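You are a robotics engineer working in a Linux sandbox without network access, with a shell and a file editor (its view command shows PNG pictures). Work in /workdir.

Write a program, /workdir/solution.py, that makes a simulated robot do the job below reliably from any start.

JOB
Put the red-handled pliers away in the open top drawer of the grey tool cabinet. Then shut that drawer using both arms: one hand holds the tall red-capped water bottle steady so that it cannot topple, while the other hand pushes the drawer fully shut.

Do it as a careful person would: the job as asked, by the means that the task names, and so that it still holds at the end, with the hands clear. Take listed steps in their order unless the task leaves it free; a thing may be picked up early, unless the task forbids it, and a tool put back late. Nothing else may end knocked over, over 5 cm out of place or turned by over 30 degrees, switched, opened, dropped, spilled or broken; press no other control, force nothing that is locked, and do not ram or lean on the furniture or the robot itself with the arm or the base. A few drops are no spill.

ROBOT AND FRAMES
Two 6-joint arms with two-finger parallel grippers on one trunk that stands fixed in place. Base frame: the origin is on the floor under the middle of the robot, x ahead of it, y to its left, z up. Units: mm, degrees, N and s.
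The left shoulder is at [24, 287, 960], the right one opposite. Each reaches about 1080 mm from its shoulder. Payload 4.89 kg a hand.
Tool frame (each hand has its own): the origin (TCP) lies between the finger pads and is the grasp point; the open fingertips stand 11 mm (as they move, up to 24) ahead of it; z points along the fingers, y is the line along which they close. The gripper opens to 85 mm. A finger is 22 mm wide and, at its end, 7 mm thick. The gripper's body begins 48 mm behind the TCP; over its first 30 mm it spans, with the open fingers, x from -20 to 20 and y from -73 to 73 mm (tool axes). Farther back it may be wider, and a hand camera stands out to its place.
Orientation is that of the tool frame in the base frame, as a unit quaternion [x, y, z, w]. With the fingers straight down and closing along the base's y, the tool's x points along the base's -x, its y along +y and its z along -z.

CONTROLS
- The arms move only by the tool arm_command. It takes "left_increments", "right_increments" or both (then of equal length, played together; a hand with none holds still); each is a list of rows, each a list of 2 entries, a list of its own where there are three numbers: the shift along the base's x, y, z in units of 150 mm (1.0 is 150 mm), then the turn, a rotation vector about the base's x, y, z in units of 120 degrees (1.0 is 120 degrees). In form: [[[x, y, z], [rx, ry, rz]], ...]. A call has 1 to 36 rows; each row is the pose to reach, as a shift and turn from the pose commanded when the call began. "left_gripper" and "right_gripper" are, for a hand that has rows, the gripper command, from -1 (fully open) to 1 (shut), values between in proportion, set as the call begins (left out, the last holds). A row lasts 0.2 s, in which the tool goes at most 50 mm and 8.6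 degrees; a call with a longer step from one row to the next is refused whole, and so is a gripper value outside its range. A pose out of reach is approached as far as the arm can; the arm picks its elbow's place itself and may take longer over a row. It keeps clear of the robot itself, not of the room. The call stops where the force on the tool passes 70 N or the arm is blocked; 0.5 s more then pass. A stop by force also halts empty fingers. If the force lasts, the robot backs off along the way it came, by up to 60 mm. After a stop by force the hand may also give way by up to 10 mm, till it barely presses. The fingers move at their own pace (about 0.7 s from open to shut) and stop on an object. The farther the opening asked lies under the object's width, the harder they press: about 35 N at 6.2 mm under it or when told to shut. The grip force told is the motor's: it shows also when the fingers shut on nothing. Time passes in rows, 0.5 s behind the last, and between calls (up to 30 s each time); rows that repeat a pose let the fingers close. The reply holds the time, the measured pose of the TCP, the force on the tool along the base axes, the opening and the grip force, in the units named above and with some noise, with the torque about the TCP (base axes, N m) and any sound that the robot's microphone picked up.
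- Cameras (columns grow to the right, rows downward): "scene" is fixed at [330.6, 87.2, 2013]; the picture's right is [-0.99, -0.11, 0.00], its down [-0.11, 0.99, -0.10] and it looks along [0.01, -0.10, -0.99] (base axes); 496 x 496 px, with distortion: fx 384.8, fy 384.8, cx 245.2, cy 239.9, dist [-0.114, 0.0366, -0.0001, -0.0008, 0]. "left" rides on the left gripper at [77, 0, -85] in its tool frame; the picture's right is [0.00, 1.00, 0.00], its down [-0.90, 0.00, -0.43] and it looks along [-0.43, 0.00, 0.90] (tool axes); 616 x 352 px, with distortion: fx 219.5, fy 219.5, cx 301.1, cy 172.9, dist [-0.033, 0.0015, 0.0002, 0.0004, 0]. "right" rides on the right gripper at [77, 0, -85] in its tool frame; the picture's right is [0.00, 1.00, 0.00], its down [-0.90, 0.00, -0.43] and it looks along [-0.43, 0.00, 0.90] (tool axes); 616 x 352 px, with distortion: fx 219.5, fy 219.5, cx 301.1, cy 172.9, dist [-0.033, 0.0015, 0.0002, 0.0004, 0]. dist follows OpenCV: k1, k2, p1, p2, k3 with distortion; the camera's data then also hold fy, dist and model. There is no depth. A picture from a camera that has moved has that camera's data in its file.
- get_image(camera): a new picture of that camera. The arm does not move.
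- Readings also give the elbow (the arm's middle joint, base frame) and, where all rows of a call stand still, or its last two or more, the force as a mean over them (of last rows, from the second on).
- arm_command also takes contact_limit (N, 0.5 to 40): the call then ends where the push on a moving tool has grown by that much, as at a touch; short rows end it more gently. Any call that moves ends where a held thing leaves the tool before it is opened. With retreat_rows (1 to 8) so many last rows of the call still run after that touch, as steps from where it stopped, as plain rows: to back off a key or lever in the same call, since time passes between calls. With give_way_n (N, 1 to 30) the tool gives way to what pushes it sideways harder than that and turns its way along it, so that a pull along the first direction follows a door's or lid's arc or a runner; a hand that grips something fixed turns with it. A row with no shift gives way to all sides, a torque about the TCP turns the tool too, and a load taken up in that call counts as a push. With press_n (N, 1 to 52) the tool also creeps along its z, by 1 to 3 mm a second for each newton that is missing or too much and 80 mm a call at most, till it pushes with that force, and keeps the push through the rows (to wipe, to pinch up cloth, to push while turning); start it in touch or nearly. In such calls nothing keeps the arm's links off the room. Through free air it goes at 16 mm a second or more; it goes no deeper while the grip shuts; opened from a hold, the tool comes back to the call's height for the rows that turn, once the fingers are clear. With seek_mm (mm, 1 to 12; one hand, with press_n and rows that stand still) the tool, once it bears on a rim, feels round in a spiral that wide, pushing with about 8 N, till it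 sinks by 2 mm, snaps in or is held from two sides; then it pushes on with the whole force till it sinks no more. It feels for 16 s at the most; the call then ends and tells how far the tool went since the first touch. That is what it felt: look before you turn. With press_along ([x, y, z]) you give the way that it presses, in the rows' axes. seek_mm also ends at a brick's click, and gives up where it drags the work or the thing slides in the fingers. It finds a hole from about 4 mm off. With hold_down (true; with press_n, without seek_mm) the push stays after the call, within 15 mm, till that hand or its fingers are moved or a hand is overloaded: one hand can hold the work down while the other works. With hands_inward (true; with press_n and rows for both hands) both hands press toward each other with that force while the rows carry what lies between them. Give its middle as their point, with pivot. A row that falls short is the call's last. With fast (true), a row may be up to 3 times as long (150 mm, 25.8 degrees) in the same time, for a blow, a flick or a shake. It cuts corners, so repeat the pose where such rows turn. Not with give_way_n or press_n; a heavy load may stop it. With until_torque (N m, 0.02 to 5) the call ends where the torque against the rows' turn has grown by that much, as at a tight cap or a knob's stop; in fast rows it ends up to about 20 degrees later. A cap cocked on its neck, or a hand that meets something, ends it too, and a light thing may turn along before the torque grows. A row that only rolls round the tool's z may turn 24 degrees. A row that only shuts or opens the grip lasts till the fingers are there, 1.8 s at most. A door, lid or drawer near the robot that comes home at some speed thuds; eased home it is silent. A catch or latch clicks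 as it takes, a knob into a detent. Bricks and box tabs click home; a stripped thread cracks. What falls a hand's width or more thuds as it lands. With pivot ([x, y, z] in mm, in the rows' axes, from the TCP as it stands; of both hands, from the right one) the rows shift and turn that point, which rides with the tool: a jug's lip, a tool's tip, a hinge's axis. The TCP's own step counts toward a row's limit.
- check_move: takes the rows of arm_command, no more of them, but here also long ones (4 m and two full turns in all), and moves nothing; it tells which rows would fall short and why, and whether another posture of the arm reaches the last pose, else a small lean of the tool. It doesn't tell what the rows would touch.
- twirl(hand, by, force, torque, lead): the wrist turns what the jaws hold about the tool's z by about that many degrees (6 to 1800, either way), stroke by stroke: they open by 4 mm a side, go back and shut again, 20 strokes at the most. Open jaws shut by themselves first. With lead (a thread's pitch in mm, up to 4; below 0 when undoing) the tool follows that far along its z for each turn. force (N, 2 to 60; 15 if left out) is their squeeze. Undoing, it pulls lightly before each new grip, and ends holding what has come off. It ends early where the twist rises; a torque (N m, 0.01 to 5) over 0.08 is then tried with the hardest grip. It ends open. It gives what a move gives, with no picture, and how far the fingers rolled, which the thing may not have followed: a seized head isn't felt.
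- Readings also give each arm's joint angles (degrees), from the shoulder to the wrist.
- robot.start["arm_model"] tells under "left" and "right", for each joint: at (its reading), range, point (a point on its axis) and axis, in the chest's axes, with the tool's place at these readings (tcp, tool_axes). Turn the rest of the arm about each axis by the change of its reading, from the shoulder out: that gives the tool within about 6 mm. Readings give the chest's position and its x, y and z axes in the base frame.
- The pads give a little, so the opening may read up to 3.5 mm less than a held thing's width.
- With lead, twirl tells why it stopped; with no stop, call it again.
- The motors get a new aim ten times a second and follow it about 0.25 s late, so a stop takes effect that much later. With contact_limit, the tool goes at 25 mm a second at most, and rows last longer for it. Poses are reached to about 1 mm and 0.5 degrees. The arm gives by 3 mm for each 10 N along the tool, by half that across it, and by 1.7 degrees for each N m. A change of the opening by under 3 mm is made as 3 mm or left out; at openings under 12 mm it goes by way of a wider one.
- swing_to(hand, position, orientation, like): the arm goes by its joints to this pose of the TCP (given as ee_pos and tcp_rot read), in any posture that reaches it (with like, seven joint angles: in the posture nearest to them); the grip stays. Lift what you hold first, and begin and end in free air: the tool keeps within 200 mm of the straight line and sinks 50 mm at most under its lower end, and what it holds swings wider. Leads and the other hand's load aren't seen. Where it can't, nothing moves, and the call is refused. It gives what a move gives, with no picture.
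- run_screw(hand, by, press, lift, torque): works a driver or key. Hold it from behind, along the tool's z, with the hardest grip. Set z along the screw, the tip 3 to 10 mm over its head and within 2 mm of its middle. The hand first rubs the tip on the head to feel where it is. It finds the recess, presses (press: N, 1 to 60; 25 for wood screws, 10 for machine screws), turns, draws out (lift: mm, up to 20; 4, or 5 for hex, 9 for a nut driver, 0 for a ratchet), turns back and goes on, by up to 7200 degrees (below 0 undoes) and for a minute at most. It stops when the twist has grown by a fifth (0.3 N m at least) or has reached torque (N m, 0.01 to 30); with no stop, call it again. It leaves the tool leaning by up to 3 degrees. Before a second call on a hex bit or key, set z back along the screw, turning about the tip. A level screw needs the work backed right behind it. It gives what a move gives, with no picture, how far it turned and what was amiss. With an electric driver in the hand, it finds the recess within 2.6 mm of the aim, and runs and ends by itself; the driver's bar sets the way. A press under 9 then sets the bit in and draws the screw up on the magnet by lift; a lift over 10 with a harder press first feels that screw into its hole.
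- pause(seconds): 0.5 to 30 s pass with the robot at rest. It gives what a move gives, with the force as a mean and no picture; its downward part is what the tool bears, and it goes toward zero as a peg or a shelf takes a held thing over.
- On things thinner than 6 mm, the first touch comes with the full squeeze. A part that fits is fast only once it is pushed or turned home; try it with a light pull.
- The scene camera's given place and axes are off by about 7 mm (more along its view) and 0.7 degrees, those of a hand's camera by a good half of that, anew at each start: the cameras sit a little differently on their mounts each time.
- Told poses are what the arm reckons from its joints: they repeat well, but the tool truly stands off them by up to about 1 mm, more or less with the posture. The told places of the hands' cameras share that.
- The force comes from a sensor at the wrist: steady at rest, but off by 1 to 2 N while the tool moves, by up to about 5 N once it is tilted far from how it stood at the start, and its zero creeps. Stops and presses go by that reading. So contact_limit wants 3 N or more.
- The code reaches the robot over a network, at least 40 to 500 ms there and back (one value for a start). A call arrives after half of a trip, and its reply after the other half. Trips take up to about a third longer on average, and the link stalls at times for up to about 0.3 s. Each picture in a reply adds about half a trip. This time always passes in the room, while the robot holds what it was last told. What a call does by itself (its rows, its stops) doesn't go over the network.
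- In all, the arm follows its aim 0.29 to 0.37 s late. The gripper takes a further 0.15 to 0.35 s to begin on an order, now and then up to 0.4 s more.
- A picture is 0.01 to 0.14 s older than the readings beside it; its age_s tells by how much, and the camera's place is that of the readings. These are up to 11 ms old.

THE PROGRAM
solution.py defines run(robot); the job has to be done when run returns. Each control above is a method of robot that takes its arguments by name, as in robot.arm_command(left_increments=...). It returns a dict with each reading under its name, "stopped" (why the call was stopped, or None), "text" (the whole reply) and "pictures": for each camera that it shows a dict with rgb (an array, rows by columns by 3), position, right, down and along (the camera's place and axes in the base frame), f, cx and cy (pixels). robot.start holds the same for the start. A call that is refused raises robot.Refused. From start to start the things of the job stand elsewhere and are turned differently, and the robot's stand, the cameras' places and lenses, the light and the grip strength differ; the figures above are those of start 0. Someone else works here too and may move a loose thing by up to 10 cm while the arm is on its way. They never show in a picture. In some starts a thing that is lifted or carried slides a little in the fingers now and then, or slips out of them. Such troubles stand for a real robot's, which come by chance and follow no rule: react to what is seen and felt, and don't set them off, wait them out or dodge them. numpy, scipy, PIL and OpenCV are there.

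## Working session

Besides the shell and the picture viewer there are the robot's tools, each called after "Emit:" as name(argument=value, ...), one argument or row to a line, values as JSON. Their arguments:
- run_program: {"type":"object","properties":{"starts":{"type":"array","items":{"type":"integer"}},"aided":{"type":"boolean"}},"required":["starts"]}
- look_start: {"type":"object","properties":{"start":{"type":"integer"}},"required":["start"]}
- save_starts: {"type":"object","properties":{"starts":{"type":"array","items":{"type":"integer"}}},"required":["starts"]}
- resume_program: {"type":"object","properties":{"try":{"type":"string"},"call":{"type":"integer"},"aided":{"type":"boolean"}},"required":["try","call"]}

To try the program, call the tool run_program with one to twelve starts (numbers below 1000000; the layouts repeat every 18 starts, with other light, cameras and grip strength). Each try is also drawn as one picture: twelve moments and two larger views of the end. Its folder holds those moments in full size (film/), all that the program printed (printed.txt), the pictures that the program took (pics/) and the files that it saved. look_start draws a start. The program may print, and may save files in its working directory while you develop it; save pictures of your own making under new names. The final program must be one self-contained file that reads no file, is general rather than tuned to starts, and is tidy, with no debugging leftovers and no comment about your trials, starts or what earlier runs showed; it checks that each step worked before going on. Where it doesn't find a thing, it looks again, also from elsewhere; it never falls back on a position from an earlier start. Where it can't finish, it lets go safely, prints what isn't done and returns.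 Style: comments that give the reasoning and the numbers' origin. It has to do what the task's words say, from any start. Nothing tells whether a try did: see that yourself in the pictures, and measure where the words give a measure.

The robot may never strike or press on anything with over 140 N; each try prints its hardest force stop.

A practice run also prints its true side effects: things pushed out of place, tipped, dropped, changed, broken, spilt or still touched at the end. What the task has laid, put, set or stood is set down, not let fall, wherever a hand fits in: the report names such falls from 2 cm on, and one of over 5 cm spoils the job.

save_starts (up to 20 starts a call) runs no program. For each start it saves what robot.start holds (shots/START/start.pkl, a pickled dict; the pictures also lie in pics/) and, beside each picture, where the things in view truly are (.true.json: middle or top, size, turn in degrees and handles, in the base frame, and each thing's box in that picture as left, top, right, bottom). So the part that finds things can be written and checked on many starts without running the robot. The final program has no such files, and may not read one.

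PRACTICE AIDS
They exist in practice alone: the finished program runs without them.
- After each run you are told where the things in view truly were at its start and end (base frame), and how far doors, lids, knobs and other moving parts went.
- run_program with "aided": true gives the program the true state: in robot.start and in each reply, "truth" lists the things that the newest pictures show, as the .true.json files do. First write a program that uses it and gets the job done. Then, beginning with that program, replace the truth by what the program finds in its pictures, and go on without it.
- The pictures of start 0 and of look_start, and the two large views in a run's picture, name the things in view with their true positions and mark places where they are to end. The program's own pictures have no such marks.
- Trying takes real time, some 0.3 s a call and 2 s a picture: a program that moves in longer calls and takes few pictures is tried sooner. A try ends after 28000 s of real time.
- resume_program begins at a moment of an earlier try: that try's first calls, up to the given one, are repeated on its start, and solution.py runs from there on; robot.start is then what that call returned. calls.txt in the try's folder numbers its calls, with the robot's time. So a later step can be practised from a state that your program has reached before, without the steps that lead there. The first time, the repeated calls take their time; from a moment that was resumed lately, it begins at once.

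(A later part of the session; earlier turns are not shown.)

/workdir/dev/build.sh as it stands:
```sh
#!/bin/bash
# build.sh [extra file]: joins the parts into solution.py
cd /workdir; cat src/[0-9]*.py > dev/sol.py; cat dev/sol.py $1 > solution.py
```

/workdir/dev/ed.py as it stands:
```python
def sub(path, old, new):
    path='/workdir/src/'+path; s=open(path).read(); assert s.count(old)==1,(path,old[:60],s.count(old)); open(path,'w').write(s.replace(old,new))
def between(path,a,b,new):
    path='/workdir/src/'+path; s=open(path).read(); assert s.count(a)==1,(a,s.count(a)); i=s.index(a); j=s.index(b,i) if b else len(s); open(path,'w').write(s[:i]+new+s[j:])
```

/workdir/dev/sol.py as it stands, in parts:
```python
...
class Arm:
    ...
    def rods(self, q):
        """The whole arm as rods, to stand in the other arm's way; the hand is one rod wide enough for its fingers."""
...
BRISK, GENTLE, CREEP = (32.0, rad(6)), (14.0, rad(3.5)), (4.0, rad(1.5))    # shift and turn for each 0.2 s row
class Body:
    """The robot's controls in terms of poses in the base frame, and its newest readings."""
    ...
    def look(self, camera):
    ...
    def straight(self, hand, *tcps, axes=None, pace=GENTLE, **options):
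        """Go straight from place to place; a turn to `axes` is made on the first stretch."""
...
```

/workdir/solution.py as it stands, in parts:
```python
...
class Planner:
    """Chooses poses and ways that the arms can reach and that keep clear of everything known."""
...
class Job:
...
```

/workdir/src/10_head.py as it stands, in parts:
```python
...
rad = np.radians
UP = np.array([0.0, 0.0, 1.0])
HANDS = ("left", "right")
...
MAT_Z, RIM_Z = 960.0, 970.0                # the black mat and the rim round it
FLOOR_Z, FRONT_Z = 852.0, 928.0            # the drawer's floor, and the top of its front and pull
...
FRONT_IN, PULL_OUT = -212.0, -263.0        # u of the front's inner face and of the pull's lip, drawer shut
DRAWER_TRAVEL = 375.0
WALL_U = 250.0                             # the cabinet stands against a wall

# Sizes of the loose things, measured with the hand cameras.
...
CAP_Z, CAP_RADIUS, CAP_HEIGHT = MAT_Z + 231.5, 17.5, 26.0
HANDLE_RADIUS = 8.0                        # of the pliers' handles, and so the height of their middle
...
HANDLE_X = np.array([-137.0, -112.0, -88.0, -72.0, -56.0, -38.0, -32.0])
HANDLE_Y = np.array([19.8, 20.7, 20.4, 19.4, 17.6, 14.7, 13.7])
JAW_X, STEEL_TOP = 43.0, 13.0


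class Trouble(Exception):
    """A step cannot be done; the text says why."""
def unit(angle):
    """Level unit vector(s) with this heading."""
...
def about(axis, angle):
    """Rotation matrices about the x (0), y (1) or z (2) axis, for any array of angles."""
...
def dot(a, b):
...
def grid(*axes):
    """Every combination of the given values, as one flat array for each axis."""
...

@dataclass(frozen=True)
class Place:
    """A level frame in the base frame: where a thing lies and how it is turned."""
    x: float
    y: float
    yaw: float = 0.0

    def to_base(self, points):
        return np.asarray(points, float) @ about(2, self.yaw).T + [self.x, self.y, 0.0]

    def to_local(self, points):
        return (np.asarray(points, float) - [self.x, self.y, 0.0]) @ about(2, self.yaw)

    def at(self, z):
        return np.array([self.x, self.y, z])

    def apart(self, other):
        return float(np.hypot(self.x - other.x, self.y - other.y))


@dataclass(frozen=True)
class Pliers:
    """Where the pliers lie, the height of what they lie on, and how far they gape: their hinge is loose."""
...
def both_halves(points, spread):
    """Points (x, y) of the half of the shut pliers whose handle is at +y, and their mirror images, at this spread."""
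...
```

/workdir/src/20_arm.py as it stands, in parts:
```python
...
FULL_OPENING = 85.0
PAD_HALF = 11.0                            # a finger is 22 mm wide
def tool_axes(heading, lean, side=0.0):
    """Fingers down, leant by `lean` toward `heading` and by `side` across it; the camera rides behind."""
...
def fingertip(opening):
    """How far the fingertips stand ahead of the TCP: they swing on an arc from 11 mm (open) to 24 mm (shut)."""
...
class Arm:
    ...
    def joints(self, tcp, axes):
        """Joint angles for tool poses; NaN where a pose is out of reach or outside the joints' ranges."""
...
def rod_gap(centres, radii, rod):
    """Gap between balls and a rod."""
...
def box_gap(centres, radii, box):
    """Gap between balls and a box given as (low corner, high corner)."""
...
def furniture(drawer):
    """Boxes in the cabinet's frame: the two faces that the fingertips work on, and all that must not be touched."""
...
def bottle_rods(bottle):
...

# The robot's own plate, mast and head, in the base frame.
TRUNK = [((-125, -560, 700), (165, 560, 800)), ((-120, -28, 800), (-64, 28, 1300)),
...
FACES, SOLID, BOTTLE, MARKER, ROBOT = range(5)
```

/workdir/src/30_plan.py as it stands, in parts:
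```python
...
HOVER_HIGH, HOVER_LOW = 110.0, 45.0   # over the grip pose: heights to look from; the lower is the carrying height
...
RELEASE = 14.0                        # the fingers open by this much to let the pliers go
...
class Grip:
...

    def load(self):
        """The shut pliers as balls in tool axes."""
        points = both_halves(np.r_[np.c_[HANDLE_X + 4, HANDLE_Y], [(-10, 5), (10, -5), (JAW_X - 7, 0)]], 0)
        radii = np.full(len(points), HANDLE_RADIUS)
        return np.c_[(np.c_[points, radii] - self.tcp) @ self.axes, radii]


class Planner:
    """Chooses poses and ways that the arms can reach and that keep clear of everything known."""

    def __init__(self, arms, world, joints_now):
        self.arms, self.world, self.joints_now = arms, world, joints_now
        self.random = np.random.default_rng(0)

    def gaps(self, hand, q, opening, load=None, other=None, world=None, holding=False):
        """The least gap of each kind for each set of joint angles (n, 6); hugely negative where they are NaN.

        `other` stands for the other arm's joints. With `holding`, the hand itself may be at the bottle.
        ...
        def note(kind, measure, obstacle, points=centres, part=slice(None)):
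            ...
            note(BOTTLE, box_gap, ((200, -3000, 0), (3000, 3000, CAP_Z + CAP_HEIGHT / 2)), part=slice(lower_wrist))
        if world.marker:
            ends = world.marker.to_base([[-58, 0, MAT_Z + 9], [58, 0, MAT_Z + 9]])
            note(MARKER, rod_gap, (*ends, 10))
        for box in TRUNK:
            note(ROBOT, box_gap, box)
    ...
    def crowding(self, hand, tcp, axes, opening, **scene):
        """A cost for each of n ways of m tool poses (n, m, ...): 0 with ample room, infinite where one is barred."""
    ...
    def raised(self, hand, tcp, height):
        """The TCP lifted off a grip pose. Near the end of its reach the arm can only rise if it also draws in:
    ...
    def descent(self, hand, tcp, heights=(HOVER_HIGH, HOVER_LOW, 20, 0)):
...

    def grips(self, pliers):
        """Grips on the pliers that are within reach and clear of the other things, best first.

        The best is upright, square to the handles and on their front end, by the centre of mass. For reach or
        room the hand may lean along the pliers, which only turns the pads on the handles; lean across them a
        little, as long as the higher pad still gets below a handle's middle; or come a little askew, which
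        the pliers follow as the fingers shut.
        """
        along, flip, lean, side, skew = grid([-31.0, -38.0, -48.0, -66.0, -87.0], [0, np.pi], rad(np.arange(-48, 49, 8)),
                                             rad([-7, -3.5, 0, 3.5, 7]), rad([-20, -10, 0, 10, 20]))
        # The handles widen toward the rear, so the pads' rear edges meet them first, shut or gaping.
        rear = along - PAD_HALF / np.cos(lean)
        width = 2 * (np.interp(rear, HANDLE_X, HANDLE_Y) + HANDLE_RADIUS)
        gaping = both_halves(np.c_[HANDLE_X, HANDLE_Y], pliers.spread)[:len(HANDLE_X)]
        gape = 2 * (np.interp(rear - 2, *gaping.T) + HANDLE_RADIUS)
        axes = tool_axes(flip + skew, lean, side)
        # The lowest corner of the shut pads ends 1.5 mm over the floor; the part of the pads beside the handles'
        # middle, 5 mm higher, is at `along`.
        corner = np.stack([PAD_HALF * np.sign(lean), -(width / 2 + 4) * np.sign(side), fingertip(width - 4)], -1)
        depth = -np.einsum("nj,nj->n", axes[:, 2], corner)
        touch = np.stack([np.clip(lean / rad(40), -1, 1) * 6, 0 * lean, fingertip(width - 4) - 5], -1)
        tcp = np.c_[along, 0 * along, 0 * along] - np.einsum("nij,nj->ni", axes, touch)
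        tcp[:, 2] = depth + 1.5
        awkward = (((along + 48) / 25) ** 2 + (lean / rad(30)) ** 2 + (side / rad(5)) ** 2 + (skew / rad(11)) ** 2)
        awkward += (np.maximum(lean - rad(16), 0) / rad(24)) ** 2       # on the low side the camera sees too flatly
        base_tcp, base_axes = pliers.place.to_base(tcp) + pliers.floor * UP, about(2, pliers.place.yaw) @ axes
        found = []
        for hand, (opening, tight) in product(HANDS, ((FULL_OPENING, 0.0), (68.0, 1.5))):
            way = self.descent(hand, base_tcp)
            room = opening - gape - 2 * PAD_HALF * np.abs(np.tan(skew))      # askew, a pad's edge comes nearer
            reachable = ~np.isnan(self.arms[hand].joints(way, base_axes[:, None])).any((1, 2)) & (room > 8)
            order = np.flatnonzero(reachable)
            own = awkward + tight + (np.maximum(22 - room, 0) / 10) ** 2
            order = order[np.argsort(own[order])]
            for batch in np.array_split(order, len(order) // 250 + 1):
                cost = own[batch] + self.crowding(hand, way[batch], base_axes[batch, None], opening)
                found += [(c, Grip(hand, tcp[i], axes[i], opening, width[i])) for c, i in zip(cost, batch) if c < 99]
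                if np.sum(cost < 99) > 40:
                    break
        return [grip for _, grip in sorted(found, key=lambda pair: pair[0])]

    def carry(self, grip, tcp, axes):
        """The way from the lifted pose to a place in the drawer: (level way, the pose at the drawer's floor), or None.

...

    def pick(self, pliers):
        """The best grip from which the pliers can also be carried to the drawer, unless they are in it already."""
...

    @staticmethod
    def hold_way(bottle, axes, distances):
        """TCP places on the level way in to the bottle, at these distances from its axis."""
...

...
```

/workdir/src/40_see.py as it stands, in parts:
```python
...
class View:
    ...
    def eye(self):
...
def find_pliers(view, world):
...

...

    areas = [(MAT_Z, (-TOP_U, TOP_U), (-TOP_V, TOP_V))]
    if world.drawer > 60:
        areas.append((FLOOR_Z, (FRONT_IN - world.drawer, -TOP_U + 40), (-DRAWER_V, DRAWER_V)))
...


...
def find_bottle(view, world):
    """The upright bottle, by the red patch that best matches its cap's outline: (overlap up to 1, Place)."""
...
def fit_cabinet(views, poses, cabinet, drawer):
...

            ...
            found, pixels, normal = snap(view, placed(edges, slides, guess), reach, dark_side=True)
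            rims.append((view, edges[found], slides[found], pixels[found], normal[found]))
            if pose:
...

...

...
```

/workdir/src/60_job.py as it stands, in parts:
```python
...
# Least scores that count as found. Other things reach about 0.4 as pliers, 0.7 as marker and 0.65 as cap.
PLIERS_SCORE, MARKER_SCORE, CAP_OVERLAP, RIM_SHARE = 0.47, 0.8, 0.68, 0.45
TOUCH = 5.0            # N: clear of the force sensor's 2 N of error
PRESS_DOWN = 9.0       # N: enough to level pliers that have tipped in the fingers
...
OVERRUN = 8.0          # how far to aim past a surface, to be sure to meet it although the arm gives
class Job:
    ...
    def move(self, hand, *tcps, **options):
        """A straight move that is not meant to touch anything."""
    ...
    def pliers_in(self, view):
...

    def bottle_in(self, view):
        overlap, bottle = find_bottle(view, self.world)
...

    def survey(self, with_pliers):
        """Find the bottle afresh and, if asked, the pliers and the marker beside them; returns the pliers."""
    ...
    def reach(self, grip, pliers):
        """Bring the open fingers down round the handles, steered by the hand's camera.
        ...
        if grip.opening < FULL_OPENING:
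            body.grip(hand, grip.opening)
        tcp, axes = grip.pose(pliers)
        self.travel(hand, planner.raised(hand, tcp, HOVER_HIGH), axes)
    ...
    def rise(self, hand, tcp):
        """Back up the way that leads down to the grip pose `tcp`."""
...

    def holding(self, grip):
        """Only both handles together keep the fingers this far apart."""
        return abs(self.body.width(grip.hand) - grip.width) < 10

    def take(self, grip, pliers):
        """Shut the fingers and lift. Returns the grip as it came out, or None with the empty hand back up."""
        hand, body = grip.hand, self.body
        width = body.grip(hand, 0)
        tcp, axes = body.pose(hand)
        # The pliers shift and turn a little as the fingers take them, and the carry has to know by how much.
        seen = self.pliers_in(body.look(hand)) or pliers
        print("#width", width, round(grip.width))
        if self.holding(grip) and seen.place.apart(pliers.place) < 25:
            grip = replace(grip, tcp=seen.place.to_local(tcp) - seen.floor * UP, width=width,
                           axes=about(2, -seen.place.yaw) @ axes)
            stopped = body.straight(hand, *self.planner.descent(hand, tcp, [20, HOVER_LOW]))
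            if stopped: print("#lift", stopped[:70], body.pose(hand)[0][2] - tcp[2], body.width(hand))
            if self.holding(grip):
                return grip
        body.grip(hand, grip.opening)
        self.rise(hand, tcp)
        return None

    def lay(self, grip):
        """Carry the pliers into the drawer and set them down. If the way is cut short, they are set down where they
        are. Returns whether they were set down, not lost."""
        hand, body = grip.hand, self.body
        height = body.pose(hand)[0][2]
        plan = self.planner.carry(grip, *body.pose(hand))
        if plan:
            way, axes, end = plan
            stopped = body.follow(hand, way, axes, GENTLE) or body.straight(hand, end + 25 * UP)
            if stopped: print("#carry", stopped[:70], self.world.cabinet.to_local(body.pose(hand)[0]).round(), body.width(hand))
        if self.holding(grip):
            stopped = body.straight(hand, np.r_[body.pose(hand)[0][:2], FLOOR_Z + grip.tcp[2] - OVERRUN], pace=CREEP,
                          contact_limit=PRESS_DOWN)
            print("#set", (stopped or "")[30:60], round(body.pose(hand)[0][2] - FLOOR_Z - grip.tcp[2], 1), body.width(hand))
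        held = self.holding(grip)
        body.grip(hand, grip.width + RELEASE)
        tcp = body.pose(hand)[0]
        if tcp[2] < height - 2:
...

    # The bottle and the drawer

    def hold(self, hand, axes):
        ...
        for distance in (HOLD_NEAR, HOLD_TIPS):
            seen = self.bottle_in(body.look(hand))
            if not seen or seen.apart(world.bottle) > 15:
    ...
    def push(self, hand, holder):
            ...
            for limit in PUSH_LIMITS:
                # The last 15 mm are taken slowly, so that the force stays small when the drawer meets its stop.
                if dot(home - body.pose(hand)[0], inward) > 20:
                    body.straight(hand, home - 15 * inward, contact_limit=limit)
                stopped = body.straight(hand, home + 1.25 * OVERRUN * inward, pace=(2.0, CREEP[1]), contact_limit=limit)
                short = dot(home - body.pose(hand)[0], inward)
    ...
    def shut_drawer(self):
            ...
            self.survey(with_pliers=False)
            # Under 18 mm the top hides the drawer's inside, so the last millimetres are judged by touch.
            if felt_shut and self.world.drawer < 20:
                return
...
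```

```bash
cd /workdir/dev; python - <<'E'
from ed import *
P='30_plan.py'
between(P,'@dataclass\nclass Grip','    def load(self):','''@dataclass
class Grip:
    """A grip on the pliers: the TCP and the tool's axes in the frame of the held pliers, the opening to come with
    and the width to expect. The hand may come `skew` about the point `along`; the pliers follow as it shuts."""
    hand: str
    tcp: np.ndarray
    axes: np.ndarray
    opening: float
    width: float
    along: float = 0.0
    skew: float = 0.0

    def settled(self, pliers):
        """How the pliers will lie in the shut fingers."""
        yaw = pliers.place.yaw + self.skew
        return Pliers(Place(*(pliers.place.to_base([self.along, 0, 0]) - self.along * unit(yaw))[:2], yaw), pliers.floor)

    def pose(self, pliers):
        place = self.settled(pliers).place
        return place.to_base(self.tcp) + pliers.floor * UP, about(2, place.yaw) @ self.axes

''')
between(P,'    def grips(self, pliers):','    def carry(self','''    def grips(self, pliers):
        """Grips on the pliers that are within reach and clear of the other things, best first.

        The best is upright, square to the handles and on their front end, by the centre of mass. For reach or
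        room the hand may lean along the pliers, which only turns the pads on them; lean across them a little, as
        long as the higher pad still gets below their middle; come askew; or take the narrow head instead.
        """
        along, flip, lean, side, skew = grid([-34.0, -40.0, -48.0, -66.0, -87.0, HEAD_X], [0, np.pi],
                                             rad(np.arange(-48, 49, 8)), rad([-7, -3.5, 0, 3.5, 7]),
                                             rad(np.arange(-50, 51, 10)))
        # The handles widen toward the rear, so the pads' rear edges meet them first, shut or gaping.
        head, rear = along > 0, along - PAD_HALF / np.cos(lean)
        gaping = both_halves(np.c_[HANDLE_X, HANDLE_Y], pliers.spread)[:len(HANDLE_X)]
        width = np.where(head, HEAD_WIDTH, 2 * (np.interp(rear, HANDLE_X, HANDLE_Y) + HANDLE_RADIUS))
        gape = np.where(head, HEAD_WIDTH + 30 * pliers.spread, 2 * (np.interp(rear - 2, *gaping.T) + HANDLE_RADIUS))
        axes = tool_axes(flip, lean, side)
        # The lowest corner of the shut pads ends 1.5 mm over the floor; the part of the pads beside the pliers'
        # middle, 5 mm higher, is at `along`.
        corner = np.stack([PAD_HALF * np.sign(lean), -(width / 2 + 4) * np.sign(side), fingertip(width - 4)], -1)
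        touch = np.stack([np.clip(lean / rad(40), -1, 1) * 6, 0 * lean, fingertip(width - 4) - 5], -1)
        offset = -np.einsum("nij,nj->ni", axes, touch)
        offset[:, 2] = 1.5 - dot(axes[:, 2], corner)
        centre, turn = along[:, None] * [1, 0, 0], about(2, pliers.place.yaw + skew)
        base_tcp = pliers.place.to_base(centre) + np.einsum("nij,nj->ni", turn, offset) + pliers.floor * UP
        base_axes = turn @ axes
        awkward = ((along + 48) / 25) ** 2 + (lean / rad(30)) ** 2 + (side / rad(5)) ** 2 + (skew / rad(11)) ** 2
        awkward += (np.maximum(lean - rad(16), 0) / rad(24)) ** 2       # on the low side the camera sees too flatly
        found = []
        for hand, (opening, tight) in product(HANDS, ((FULL_OPENING, 0.0), (68.0, 1.5), (48.0, 3.0))):
            way = self.descent(hand, base_tcp)
            room = opening - gape / np.cos(skew) - 2 * PAD_HALF * np.abs(np.tan(skew))
            own = awkward + tight + (np.maximum(22 - room, 0) / 10) ** 2
            order = np.flatnonzero(room > 8)
            order = order[~np.isnan(self.arms[hand].joints(way[order], base_axes[order, None])).any((1, 2))]
            order, count = order[np.argsort(own[order])], 0
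            for batch in np.array_split(order, len(order) // 250 + 1):
                cost = own[batch] + self.crowding(hand, way[batch], base_axes[batch, None], opening)
                found += [(c, Grip(hand, centre[i] + offset[i], axes[i], opening, width[i], along[i], skew[i]))
                          for c, i in zip(cost, batch) if np.isfinite(c)]
                count += np.isfinite(cost).sum()
                if count > 40:
                    break
        return [grip for _, grip in sorted(found, key=lambda pair: pair[0])]

''')
between(P,'    def pick(self, pliers):','    @staticmethod\n    def hold_way','''    def sweeps_clear(self, grip, pliers):
        """Whether the pliers meet nothing as they turn in the shutting fingers."""
        points = [replace(grip, skew=part * grip.skew).settled(pliers).place.to_base(PLIERS_BALLS) for part in (0.5, 1)]
        points = np.concatenate(points) + pliers.floor * UP
        gaps = [box_gap(self.world.cabinet.to_local(points), HANDLE_RADIUS, box) for box in furniture(self.world.drawer)[1]]
        gaps += [rod_gap(points, HANDLE_RADIUS, rod) for rod in bottle_rods(self.world.bottle) + marker_rods(self.world)]
        return grip.skew == 0 or np.min(gaps) > 2

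    def pick(self, pliers):
        """The best grip from which the pliers can also be carried to the drawer, unless they are in it already."""
        tried = []
        for grip in self.grips(pliers):
            tcp, axes = grip.pose(pliers)
            # Grips of one hand with much the same axes fare alike on the carry.
            if any(hand == grip.hand and np.trace(other.T @ axes) > 2.93 for hand, other in tried):
                continue
            if self.sweeps_clear(grip, pliers):
                if pliers.floor == FLOOR_Z or self.carry(grip, self.raised(grip.hand, tcp, HOVER_LOW), axes):
                    return grip
                tried.append((grip.hand, axes))
                if len(tried) == 12:
                    break
        return None

''')
between(P,'        points = both_halves(np.r_[np.c_[HANDLE_X + 4','\n\nclass Planner','''        return np.c_[(PLIERS_BALLS - self.tcp) @ self.axes, np.full(len(PLIERS_BALLS), HANDLE_RADIUS)]
''')
sub(P,"""        if world.marker:
            ends = world.marker.to_base([[-58, 0, MAT_Z + 9], [58, 0, MAT_Z + 9]])
            note(MARKER, rod_gap, (*ends, 10))
""","""        for rod in marker_rods(world):
            note(MARKER, rod_gap, rod)
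""")
A='20_arm.py'
sub(A,"""# The robot's own plate""","""def marker_rods(world):
    return [(*world.marker.to_base([[-58, 0, MAT_Z + 9], [58, 0, MAT_Z + 9]]), 10)] if world.marker else []


# The shut pliers as balls of a handle's radius, in their own frame.
PLIERS_BALLS = np.insert(both_halves(np.r_[np.c_[HANDLE_X + 4, HANDLE_Y], [(-10, 5), (10, -5), (JAW_X - 7, 0)]], 0),
                         2, HANDLE_RADIUS, 1)

# The robot's own plate""")
sub('10_head.py',"JAW_X, STEEL_TOP = 43.0, 13.0\n","JAW_X, STEEL_TOP = 43.0, 13.0\nHEAD_X, HEAD_WIDTH = 12.0, 24.0            # the middle of the steel head, and its width there\n")
J='60_job.py'
sub(J,"""        seen = self.pliers_in(body.look(hand)) or pliers
""","""        pliers = grip.settled(pliers)
        seen = self.pliers_in(body.look(hand)) or pliers
""")
sub(J,'"""Only both handles together keep the fingers this far apart."""','"""Fingers that have lost the pliers, or hold only one handle, close by at least 9 mm more."""')
sub(J,"grip.width) < 10","grip.width) < 7")
sub(J,'''grip.opening)
            pliers = self.reach''','''grip.opening, "skew %.0f" % np.degrees(grip.skew))
            pliers = self.reach''')
E
./build.sh; time python tstress.py "[41,68,86,302,311,410,599,617,7,59,61,113]"; python tdrawer.py
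```

```text
NOGRIP 41 5 reach [1057, 1004] bottle 323 marker 114 spread 28 0.0
NOGRIP 68 14 reach [1062, 1002] bottle 315 marker 123 spread 28 0.0
NOGRIP 302 14 reach [1056, 944] bottle 244 marker 109 spread 14 0.1
NOGRIP 410 14 reach [1057, 1008] bottle 326 marker 134 spread 28 0.0
NOGRIP 617 5 reach [1056, 1021] bottle 342 marker 137 spread 28 0.0
12 7 max t 1.0 mean t 0.39999999999999997
layout 1 spread 0 u -420 .. -200
   0       9 9 9 8 8 7 7 7 .
  30       9 9 9 8 8 7 7 6 .
  60     9 9 9 9 8 7 6 . . .
  90 7 8 9 9 9 9 8 7 . . . .
 120   8 9 9 9 9 9 8 7 7 2 .
 150       9 9 9 9 8 8 8 8 7
 180       9 9 9 9 8 8 8 8 8
layout 4 spread 0 u -420 .. -200
   0       9 9 9 8 8 7 7 7 .
  30       9 9 9 8 8 8 7 5 .
  60     9 9 9 9 8 7 6 . . .
  90 6 8 9 9 9 9 8 8 . . . .
 120   8 9 9 9 9 9 8 8 8 4 .
 150       9 9 9 9 8 8 8 8 7
 180       9 9 9 9 9 8 8 8 8
layout 1 spread 26 u -420 .. -200
   0       8 8 8 6 6 6 . . .
  30         8 8 7 6 . . . .
  60       9 9 8 7 . . . . .
  90   8 9 9 9 9 8 7 . . . .
 120   7 8 9 9 9 9 8 7 7 . .
 150       9 9 9 9 8 8 8 8 7
 180       9 9 9 9 8 8 8 8 8
real	0m3.:00s
user	0m6.017s
sys	0m0.831s
```

```bash
cd /workdir; cat > dev/exp.py <<'E'


_run=run
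def run(robot):
    key=int(abs(robot.start['left_ee_pos'][0]*10))
    og=Planner.grips
    Planner.grips=lambda self,pl:[g for g in og(self,pl) if g.along>0 and abs(g.skew)>rad(25)] 
    src=None
    oc=Planner.crowding
    Job.shut_drawer=lambda self:None
    _run(robot)
E
dev/build.sh dev/exp.py; sed -i 's/if count > 40:/if count > 4000:/' solution.py
```

```text
(no output)
```

Emit:
run_program(
  starts=[8,10,13],
)

```text
start 8: the program ran to its end; ended at 62 s after 26 calls; force stops 0; side effects: none; picture: runs/010_start8/film.png
truly, at the start (base frame, mm): pliers middle [876.0, -230.0, 968.0], turned -83.0 degrees; top tool cabinet drawer inside top [619.0, 17.0, 852.0], turned -135.0 degrees; deionized water bottle middle [662.0, -200.0, 1081.0], turned 130.0 degrees; top tool cabinet drawer middle [556.0, 80.0, 872.0], slid to 250.0 (shut 0.0, open 375.0); lid middle [662.0, -200.0, 1195.0], turned 130.0 degrees
truly, at the end (base frame, mm): pliers middle [566.0, 163.0, 860.0], turned -103.0 degrees; top tool cabinet drawer inside top [619.0, 17.0, 852.0], turned -135.0 degrees; deionized water bottle middle [662.0, -200.0, 1081.0], turned 130.0 degrees; top tool cabinet drawer middle [556.0, 80.0, 872.0], slid to 250.1 (shut 0.0, open 375.0); lid middle [662.0, -200.0, 1195.0], turned 130.0 degrees
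truly, parts that move: top tool cabinet drawer slides from 0 (shut) to 375 (open) mm: 250 at the start, 250 to 250.1 on the way, 250.1 at the end; second tool cabinet drawer slides from 0 (shut) to 375 (open) mm: 0 at the start, 0 to 0 on the way, 0 at the end
#cab [1.   0.91 0.9 ] 250.2
#pl scene 0.77 887 -277 277 960 0
#grip right [12.  0. 25.] lean 0 85.0 skew 30
#pl right 0.89 889 -276 277 960 0
#pl right 0.99 890 -275 278 960 0
#pl right 0.95 893 -273 282 960 0
#width 30.3 24
#set : the force on the tool change -0.7 24.8
#pl right 1.00 562 116 256 852 0
Done: the pliers are in the drawer, and it was shut while the bottle was held.

start 10: the program ran to its end; ended at 80 s after 36 calls; force stops 0; side effects: none; picture: runs/010_start10/film.png
truly, at the start (base frame, mm): pliers middle [910.0, 80.0, 968.0], turned 157.0 degrees; top tool cabinet drawer inside top [626.0, -100.0, 852.0], turned -90.0 degrees; deionized water bottle middle [791.0, -73.0, 1081.0], turned -171.0 degrees; top tool cabinet drawer middle [536.0, -100.0, 872.0], slid to 250.0 (shut 0.0, open 375.0); lid middle [791.0, -73.0, 1195.0], turned -172.0 degrees
truly, at the end (base frame, mm): pliers middle [573.0, 57.0, 860.0], turned 101.0 degrees; top tool cabinet drawer inside top [626.0, -100.0, 852.0], turned -90.0 degrees; deionized water bottle middle [791.0, -73.0, 1081.0], turned -171.0 degrees; top tool cabinet drawer middle [536.0, -100.0, 872.0], slid to 250.0 (shut 0.0, open 375.0); lid middle [791.0, -73.0, 1195.0], turned -172.0 degrees; second tool cabinet drawer middle [786.0, -100.0, 779.0], slid to 0.0 (shut 0.0, open 375.0)
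truly, parts that move: top tool cabinet drawer slides from 0 (shut) to 375 (open) mm: 250 at the start, 250 to 250 on the way, 250 at the end; second tool cabinet drawer slides from 0 (shut) to 375 (open) mm: 0 at the start, 0 to 0 on the way, 0 at the end
#cab [1.   0.8  0.74] 251.6
#pl scene 0.84 868 87 157 960 1
#grip left [13. -0. 26.] lean 8 85.0 skew -30
#pl left 0.84 865 90 156 960 0
#pl left 0.75 875 163 169 960 26
#cab [0.99 0.79 0.75] 251.6
#pl scene 0.84 879 159 169 960 26
#grip left [12.  0. 25.] lean 0 85.0 skew -30
#pl left 0.75 874 163 169 960 26
#pl left 0.70 875 164 169 960 26
#pl left 0.42 878 162 164 960 2
#width 30.4 24
#set  the force on the tool changed -0.4 24.8
#pl left 0.90 557 101 101 852 0
Done: the pliers are in the drawer, and it was shut while the bottle was held.

start 13: the program ran to its end; ended at 141 s after 58 calls; force stops 0; side effects: none; picture: runs/010_start13/film.png
truly, at the start (base frame, mm): pliers middle [880.0, -120.0, 968.0], turned -98.0 degrees; top tool cabinet drawer inside top [655.0, -19.0, 852.0], turned -135.0 degrees; deionized water bottle middle [580.0, -305.0, 1081.0], turned -132.0 degrees; top tool cabinet drawer middle [591.0, 45.0, 872.0], slid to 250.0 (shut 0.0, open 375.0); lid middle [580.0, -305.0, 1195.0], turned -132.0 degrees
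truly, at the end (base frame, mm): pliers middle [641.0, -189.0, 971.0], turned -29.0 degrees; top tool cabinet drawer inside top [655.0, -19.0, 852.0], turned -135.0 degrees; deionized water bottle middle [580.0, -305.0, 1081.0], turned -132.0 degrees; top tool cabinet drawer middle [591.0, 45.0, 872.0], slid to 250.0 (shut 0.0, open 375.0); lid middle [580.0, -305.0, 1195.0], turned -132.0 degrees
truly, parts that move: top tool cabinet drawer slides from 0 (shut) to 375 (open) mm: 250 at the start, 250 to 250 on the way, 250 at the end; second tool cabinet drawer slides from 0 (shut) to 375 (open) mm: 0 at the start, 0 to 0 on the way, 0 at the end; third tool cabinet drawer slides from 0 (shut) to 375 (open) mm: 0 at the start, 0 to 0 on the way, 0 at the end
#cab [0.69 0.83 0.88] 250.2
#pl scene 0.93 882 -168 262 960 0
#grip right [16. -1. 28.] lean 24 85.0 skew 30
#pl right 0.87 879 -167 262 960 0
#pl right 0.88 880 -167 262 960 1
#pl right 0.80 883 -167 266 960 0
#width 30.4 24
#carry stopped in row 18 (right hand): the held thing left the tool; the comm [-147. -114. 1032.] 0.0
#cab [0.68 0.82 0.88] 250.1
#pl scene 0.87 707 -200 280 960 0
#grip left [ 8.  0. 27.] lean 24 85.0 skew -30
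#pl left 0.90 706 -200 281 960 0
#pl left 0.91 728 -243 -45 960 26
#cab [0.69 0.84 0.85] 250.2
#pl scene 0.79 728 -243 313 960 26
#grip right [15. -0. 27.] lean 16 85.0 skew 30
#pl right 0.84 725 -242 -46 960 25
#pl right 0.69 724 -241 -47 960 26
#pl right 0.57 728 -242 -39 960 2
#width 29.1 24
#carry stopped in row 10 (right hand): the held thing left the tool; the comm [-156. -121. 1032.] 0.0
#cab [0.67 0.83 0.85] 250.1
#pl scene 0.72 687 -204 -27 960 0
Not done: putting the pliers into the drawer and shutting the drawer, because the pliers lie where no hand can take them.
```

```bash
cd /workdir/dev; python - <<'E'
from ed import *
J='60_job.py'
between(J,"    def bottle_in(self, view):","    def survey(",'''    def bottle_in(self, view, least=CAP_OVERLAP):
        overlap, bottle = find_bottle(view, self.world)
        if bottle and view.camera != "scene": print("#bo %.2f %.1f %.1f" % (overlap, bottle.x, bottle.y))
        return bottle if overlap > least else None

    def bottle_moved(self):
        """Whether the scene camera shows the bottle in a new place. While an arm hides the old one, it cannot tell."""
        view = self.body.look("scene")
        sight = np.linspace(self.world.bottle.at(CAP_Z), view.eye(), 40)
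        if any(rod_gap(sight, CAP_RADIUS, rod).min() < 0
               for hand in HANDS for rod in self.body.arms[hand].rods(self.body.joints(hand))):
            return False
        bottle = self.bottle_in(view)
        moved = bool(bottle) and bottle.apart(self.world.bottle) > 15
        if moved:
            print("#bottle moved")
            self.world.bottle = bottle
        return moved

''')
sub(J,"0.47, 0.8, 0.68, 0.45","0.47, 0.8, 0.72, 0.45")
sub(J,"seen = self.bottle_in(body.look(hand))","seen = self.bottle_in(body.look(hand), least=0.55)      # the expected place vouches for the rest")
between(J,"    def holding(self, grip):","    # The bottle and the drawer",'''    def holding(self, grip):
        """Fingers that have lost the pliers, or have only one handle, close by 10 mm more at least."""
        return self.body.width(grip.hand) > grip.width - 7

    def take(self, grip, pliers):
        """Shut the fingers; returns whether they have the pliers at the planned place. If not, the hand goes back up."""
        hand, body = grip.hand, self.body
        body.grip(hand, 0)
        tcp = body.pose(hand)[0]
        # The shut fingers hide part of the pliers, so the picture only counts where it contradicts.
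        seen = self.pliers_in(body.look(hand)) or pliers
        print("#width", body.width(hand), round(grip.width))
        if self.holding(grip) and abs(seen.place.to_local(tcp)[0] - pliers.place.to_local(tcp)[0]) < 20:
            return True
        body.grip(hand, grip.opening)
        self.rise(hand, tcp)
        return False

    def lay(self, grip, pliers):
        """Lift the pliers, carry them into the drawer and set them down; returns whether they were held to the end.

        If they are in the drawer already, or the way is cut short, they are set down right under the hand.
        """
        hand, body, planner = grip.hand, self.body, self.planner
        taken_at, plan = body.pose(hand)[0], None
        stopped = body.straight(hand, *planner.descent(hand, taken_at, [20, HOVER_LOW]))
        if not stopped and self.holding(grip) and pliers.floor == MAT_Z:
            plan = planner.carry(grip, *body.pose(hand))
        if plan:
            way, axes, end = plan
            stopped = body.follow(hand, way, axes, GENTLE) or body.straight(hand, end + 25 * UP)
        if stopped:
            print("#lost", stopped[:70], self.world.cabinet.to_local(body.pose(hand)[0]).round(), body.width(hand))
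            body.grip(hand, 0)                                # lets the fingers come to rest on whatever is left
        if body.width(hand) > HANDLE_RADIUS:
            lowest = np.r_[body.pose(hand)[0][:2], FLOOR_Z + grip.tcp[2] - OVERRUN]
            s = body.straight(hand, lowest, pace=CREEP, contact_limit=PRESS_DOWN)
            print("#set", (s or "")[30:60], round(body.pose(hand)[0][2] - FLOOR_Z - grip.tcp[2], 1), body.width(hand))
        held = self.holding(grip)
        body.grip(hand, grip.width + RELEASE)
        if plan:
            tcp = body.pose(hand)[0]
            self.move(hand, np.r_[tcp[:2], max(tcp[2], way[0][2])])
        else:
            self.rise(hand, taken_at)
        return held

    def put_pliers_away(self):
        """Done when the pliers are seen on the drawer's floor after being set down. Pliers that slip out, into the
        drawer too, are found again, taken and laid properly."""
        set_down = False
        for _ in range(12):
            pliers = self.survey(with_pliers=True)
            if set_down and pliers.floor == FLOOR_Z:
                return
            grip = self.planner.pick(pliers)
            if not grip and pliers.floor == FLOOR_Z:
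                print("The pliers slipped into a part of the drawer where no hand fits; they stay there.")
                return
            if not grip:
                raise Trouble("the pliers lie where no hand can take them")
            print("#grip", grip.hand, grip.tcp.round(), "lean %.0f" % np.degrees(np.arccos(-grip.axes[2, 2])), grip.opening, "skew %.0f" % np.degrees(grip.skew))
            pliers = self.reach(grip, pliers)
            set_down = bool(pliers) and self.take(grip, pliers) and self.lay(grip, pliers)
            if set_down:
                pliers = self.pliers_in(self.body.look(grip.hand))
                if pliers and pliers.floor == FLOOR_Z:
                    return
        raise Trouble("the pliers could not be brought into the drawer")

''')
sub(J,"""                # The last 15 mm are taken slowly, so that the force stays small when the drawer meets its stop.
                if dot(home - body.pose(hand)[0], inward) > 20:
                    body.straight(hand, home - 15 * inward, contact_limit=limit)
""","""                # The last millimetres are taken slowly, so that the force stays small when the drawer meets its stop.
                if dot(home - body.pose(hand)[0], inward) > 10:
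                    body.straight(hand, home - 4 * inward, contact_limit=limit)
                    print("#snd", [l for l in body.readings["text"].split("\\n") if "ound" in l or "hear" in l or "click" in l or "thud" in l])
""")
sub(J,"""            # Under 18 mm the top hides the drawer's inside, so the last millimetres are judged by touch.
            if felt_shut and self.world.drawer < 20:""","""            # The pictures show that the drawer has stayed in; the last millimetres can only be judged by touch.
            if felt_shut and self.world.drawer < INSIDE_SHOWS:""")
sub('10_head.py',"DRAWER_TRAVEL = 375.0\n","DRAWER_TRAVEL = 375.0\nINSIDE_SHOWS = 35.0                        # till the drawer is out this far, the top hides its inside\n")
S='40_see.py'
sub(S,"""            rims.append((view,""","""            found &= (slides == 0) | (drawer > INSIDE_SHOWS)
            rims.append((view,""")
sub(S,"if world.drawer > 60:","if world.drawer > INSIDE_SHOWS:")
E
cd ..; cat > dev/exp.py <<'E'


_run=run
def run(robot):
    DROPS=[-222,-250,-285,-999]
    k=int(abs(robot.start['left_ee_pos'][0]*10))%4
    of=Body.follow; state={'n':0}; jobs=[]
    oi=Job.__init__
    def init(self,r): oi(self,r); jobs.append(self)
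    Job.__init__=init
    def follow(self,hand,tcps,axes,pace,**o):
        if len(tcps)==25 and state['n']==0:
            state['n']=1; u=jobs[0].world.cabinet.to_local(tcps)[:,0]
            m=max(2,int(np.sum(u>DROPS[k])))
            s=of(self,hand,tcps[:m],axes[:m],pace,**o)
            if s: return s
            self.grip(hand,70); self.grip(hand,0); return 'forced drop'
        return of(self,hand,tcps,axes,pace,**o)
    Body.follow=follow
    Job.shut_drawer=lambda self:None
    _run(robot)
E
dev/build.sh dev/exp.py; cd dev; python -c "
from common import load
print([(i,int(abs(load(i)[0]['left_ee_pos'][0]*10))%4) for i in range(18)])"
```

```text
[(0, 3), (1, 3), (2, 3), (3, 2), (4, 0), (5, 0), (6, 1), (7, 0), (8, 3), (9, 2), (10, 2), (11, 1), (12, 3), (13, 1), (14, 0), (15, 0), (16, 3), (17, 2)]
```

```bash
cd /workdir; ls; ls src dev runs; cat dev/build.sh; cat dev/exp.py; wc -l src/*
```

```text
dev
pics
runs
shots
solution.py
src
start0
tmp
dev:
build.sh
collect.py
common.py
ed.py
exp.py
fits.pkl
kin0.py
ov.py
sol.py
t1.py
t2.py
t3.py
tdrawer.py
tov.py
tpl.py
tplan.py
tsee.py
tstress.py
tthings.py
v1.py

runs:
002_start0
003_start0
003_start1
003_start2
003_start3
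003_start4
003_start5
003_start6
003_start7
003_start8
004_start27
004_start28
004_start29
004_start30
004_start31
004_start32
004_start33
004_start34
004_start35
005_start0
005_start2
006_start1
006_start3
006_start4
006_start5
006_start6
006_start7
007_start1
008_start1
009_start0
009_start1
010_start10
010_start13
010_start8

src:
10_head.py
20_arm.py
30_plan.py
40_see.py
50_drive.py
60_job.py
#!/bin/bash
# build.sh [extra file]: joins the parts into solution.py
cd /workdir; cat src/[0-9]*.py > dev/sol.py; cat dev/sol.py $1 > solution.py


_run=run
def run(robot):
    DROPS=[-222,-250,-285,-999]
    k=int(abs(robot.start['left_ee_pos'][0]*10))%4
    of=Body.follow; state={'n':0}; jobs=[]
    oi=Job.__init__
    def init(self,r): oi(self,r); jobs.append(self)
    Job.__init__=init
    def follow(self,hand,tcps,axes,pace,**o):
        if len(tcps)==25 and state['n']==0:
            state['n']=1; u=jobs[0].world.cabinet.to_local(tcps)[:,0]
            m=max(2,int(np.sum(u>DROPS[k])))
            s=of(self,hand,tcps[:m],axes[:m],pace,**o)
            if s: return s
            self.grip(hand,70); self.grip(hand,0); return 'forced drop'
        return of(self,hand,tcps,axes,pace,**o)
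    Body.follow=follow
    Job.shut_drawer=lambda self:None
    _run(robot)
  130 src/10_head.py
  161 src/20_arm.py
  332 src/30_plan.py
  326 src/40_see.py
   76 src/50_drive.py
  330 src/60_job.py
 1355 total
```

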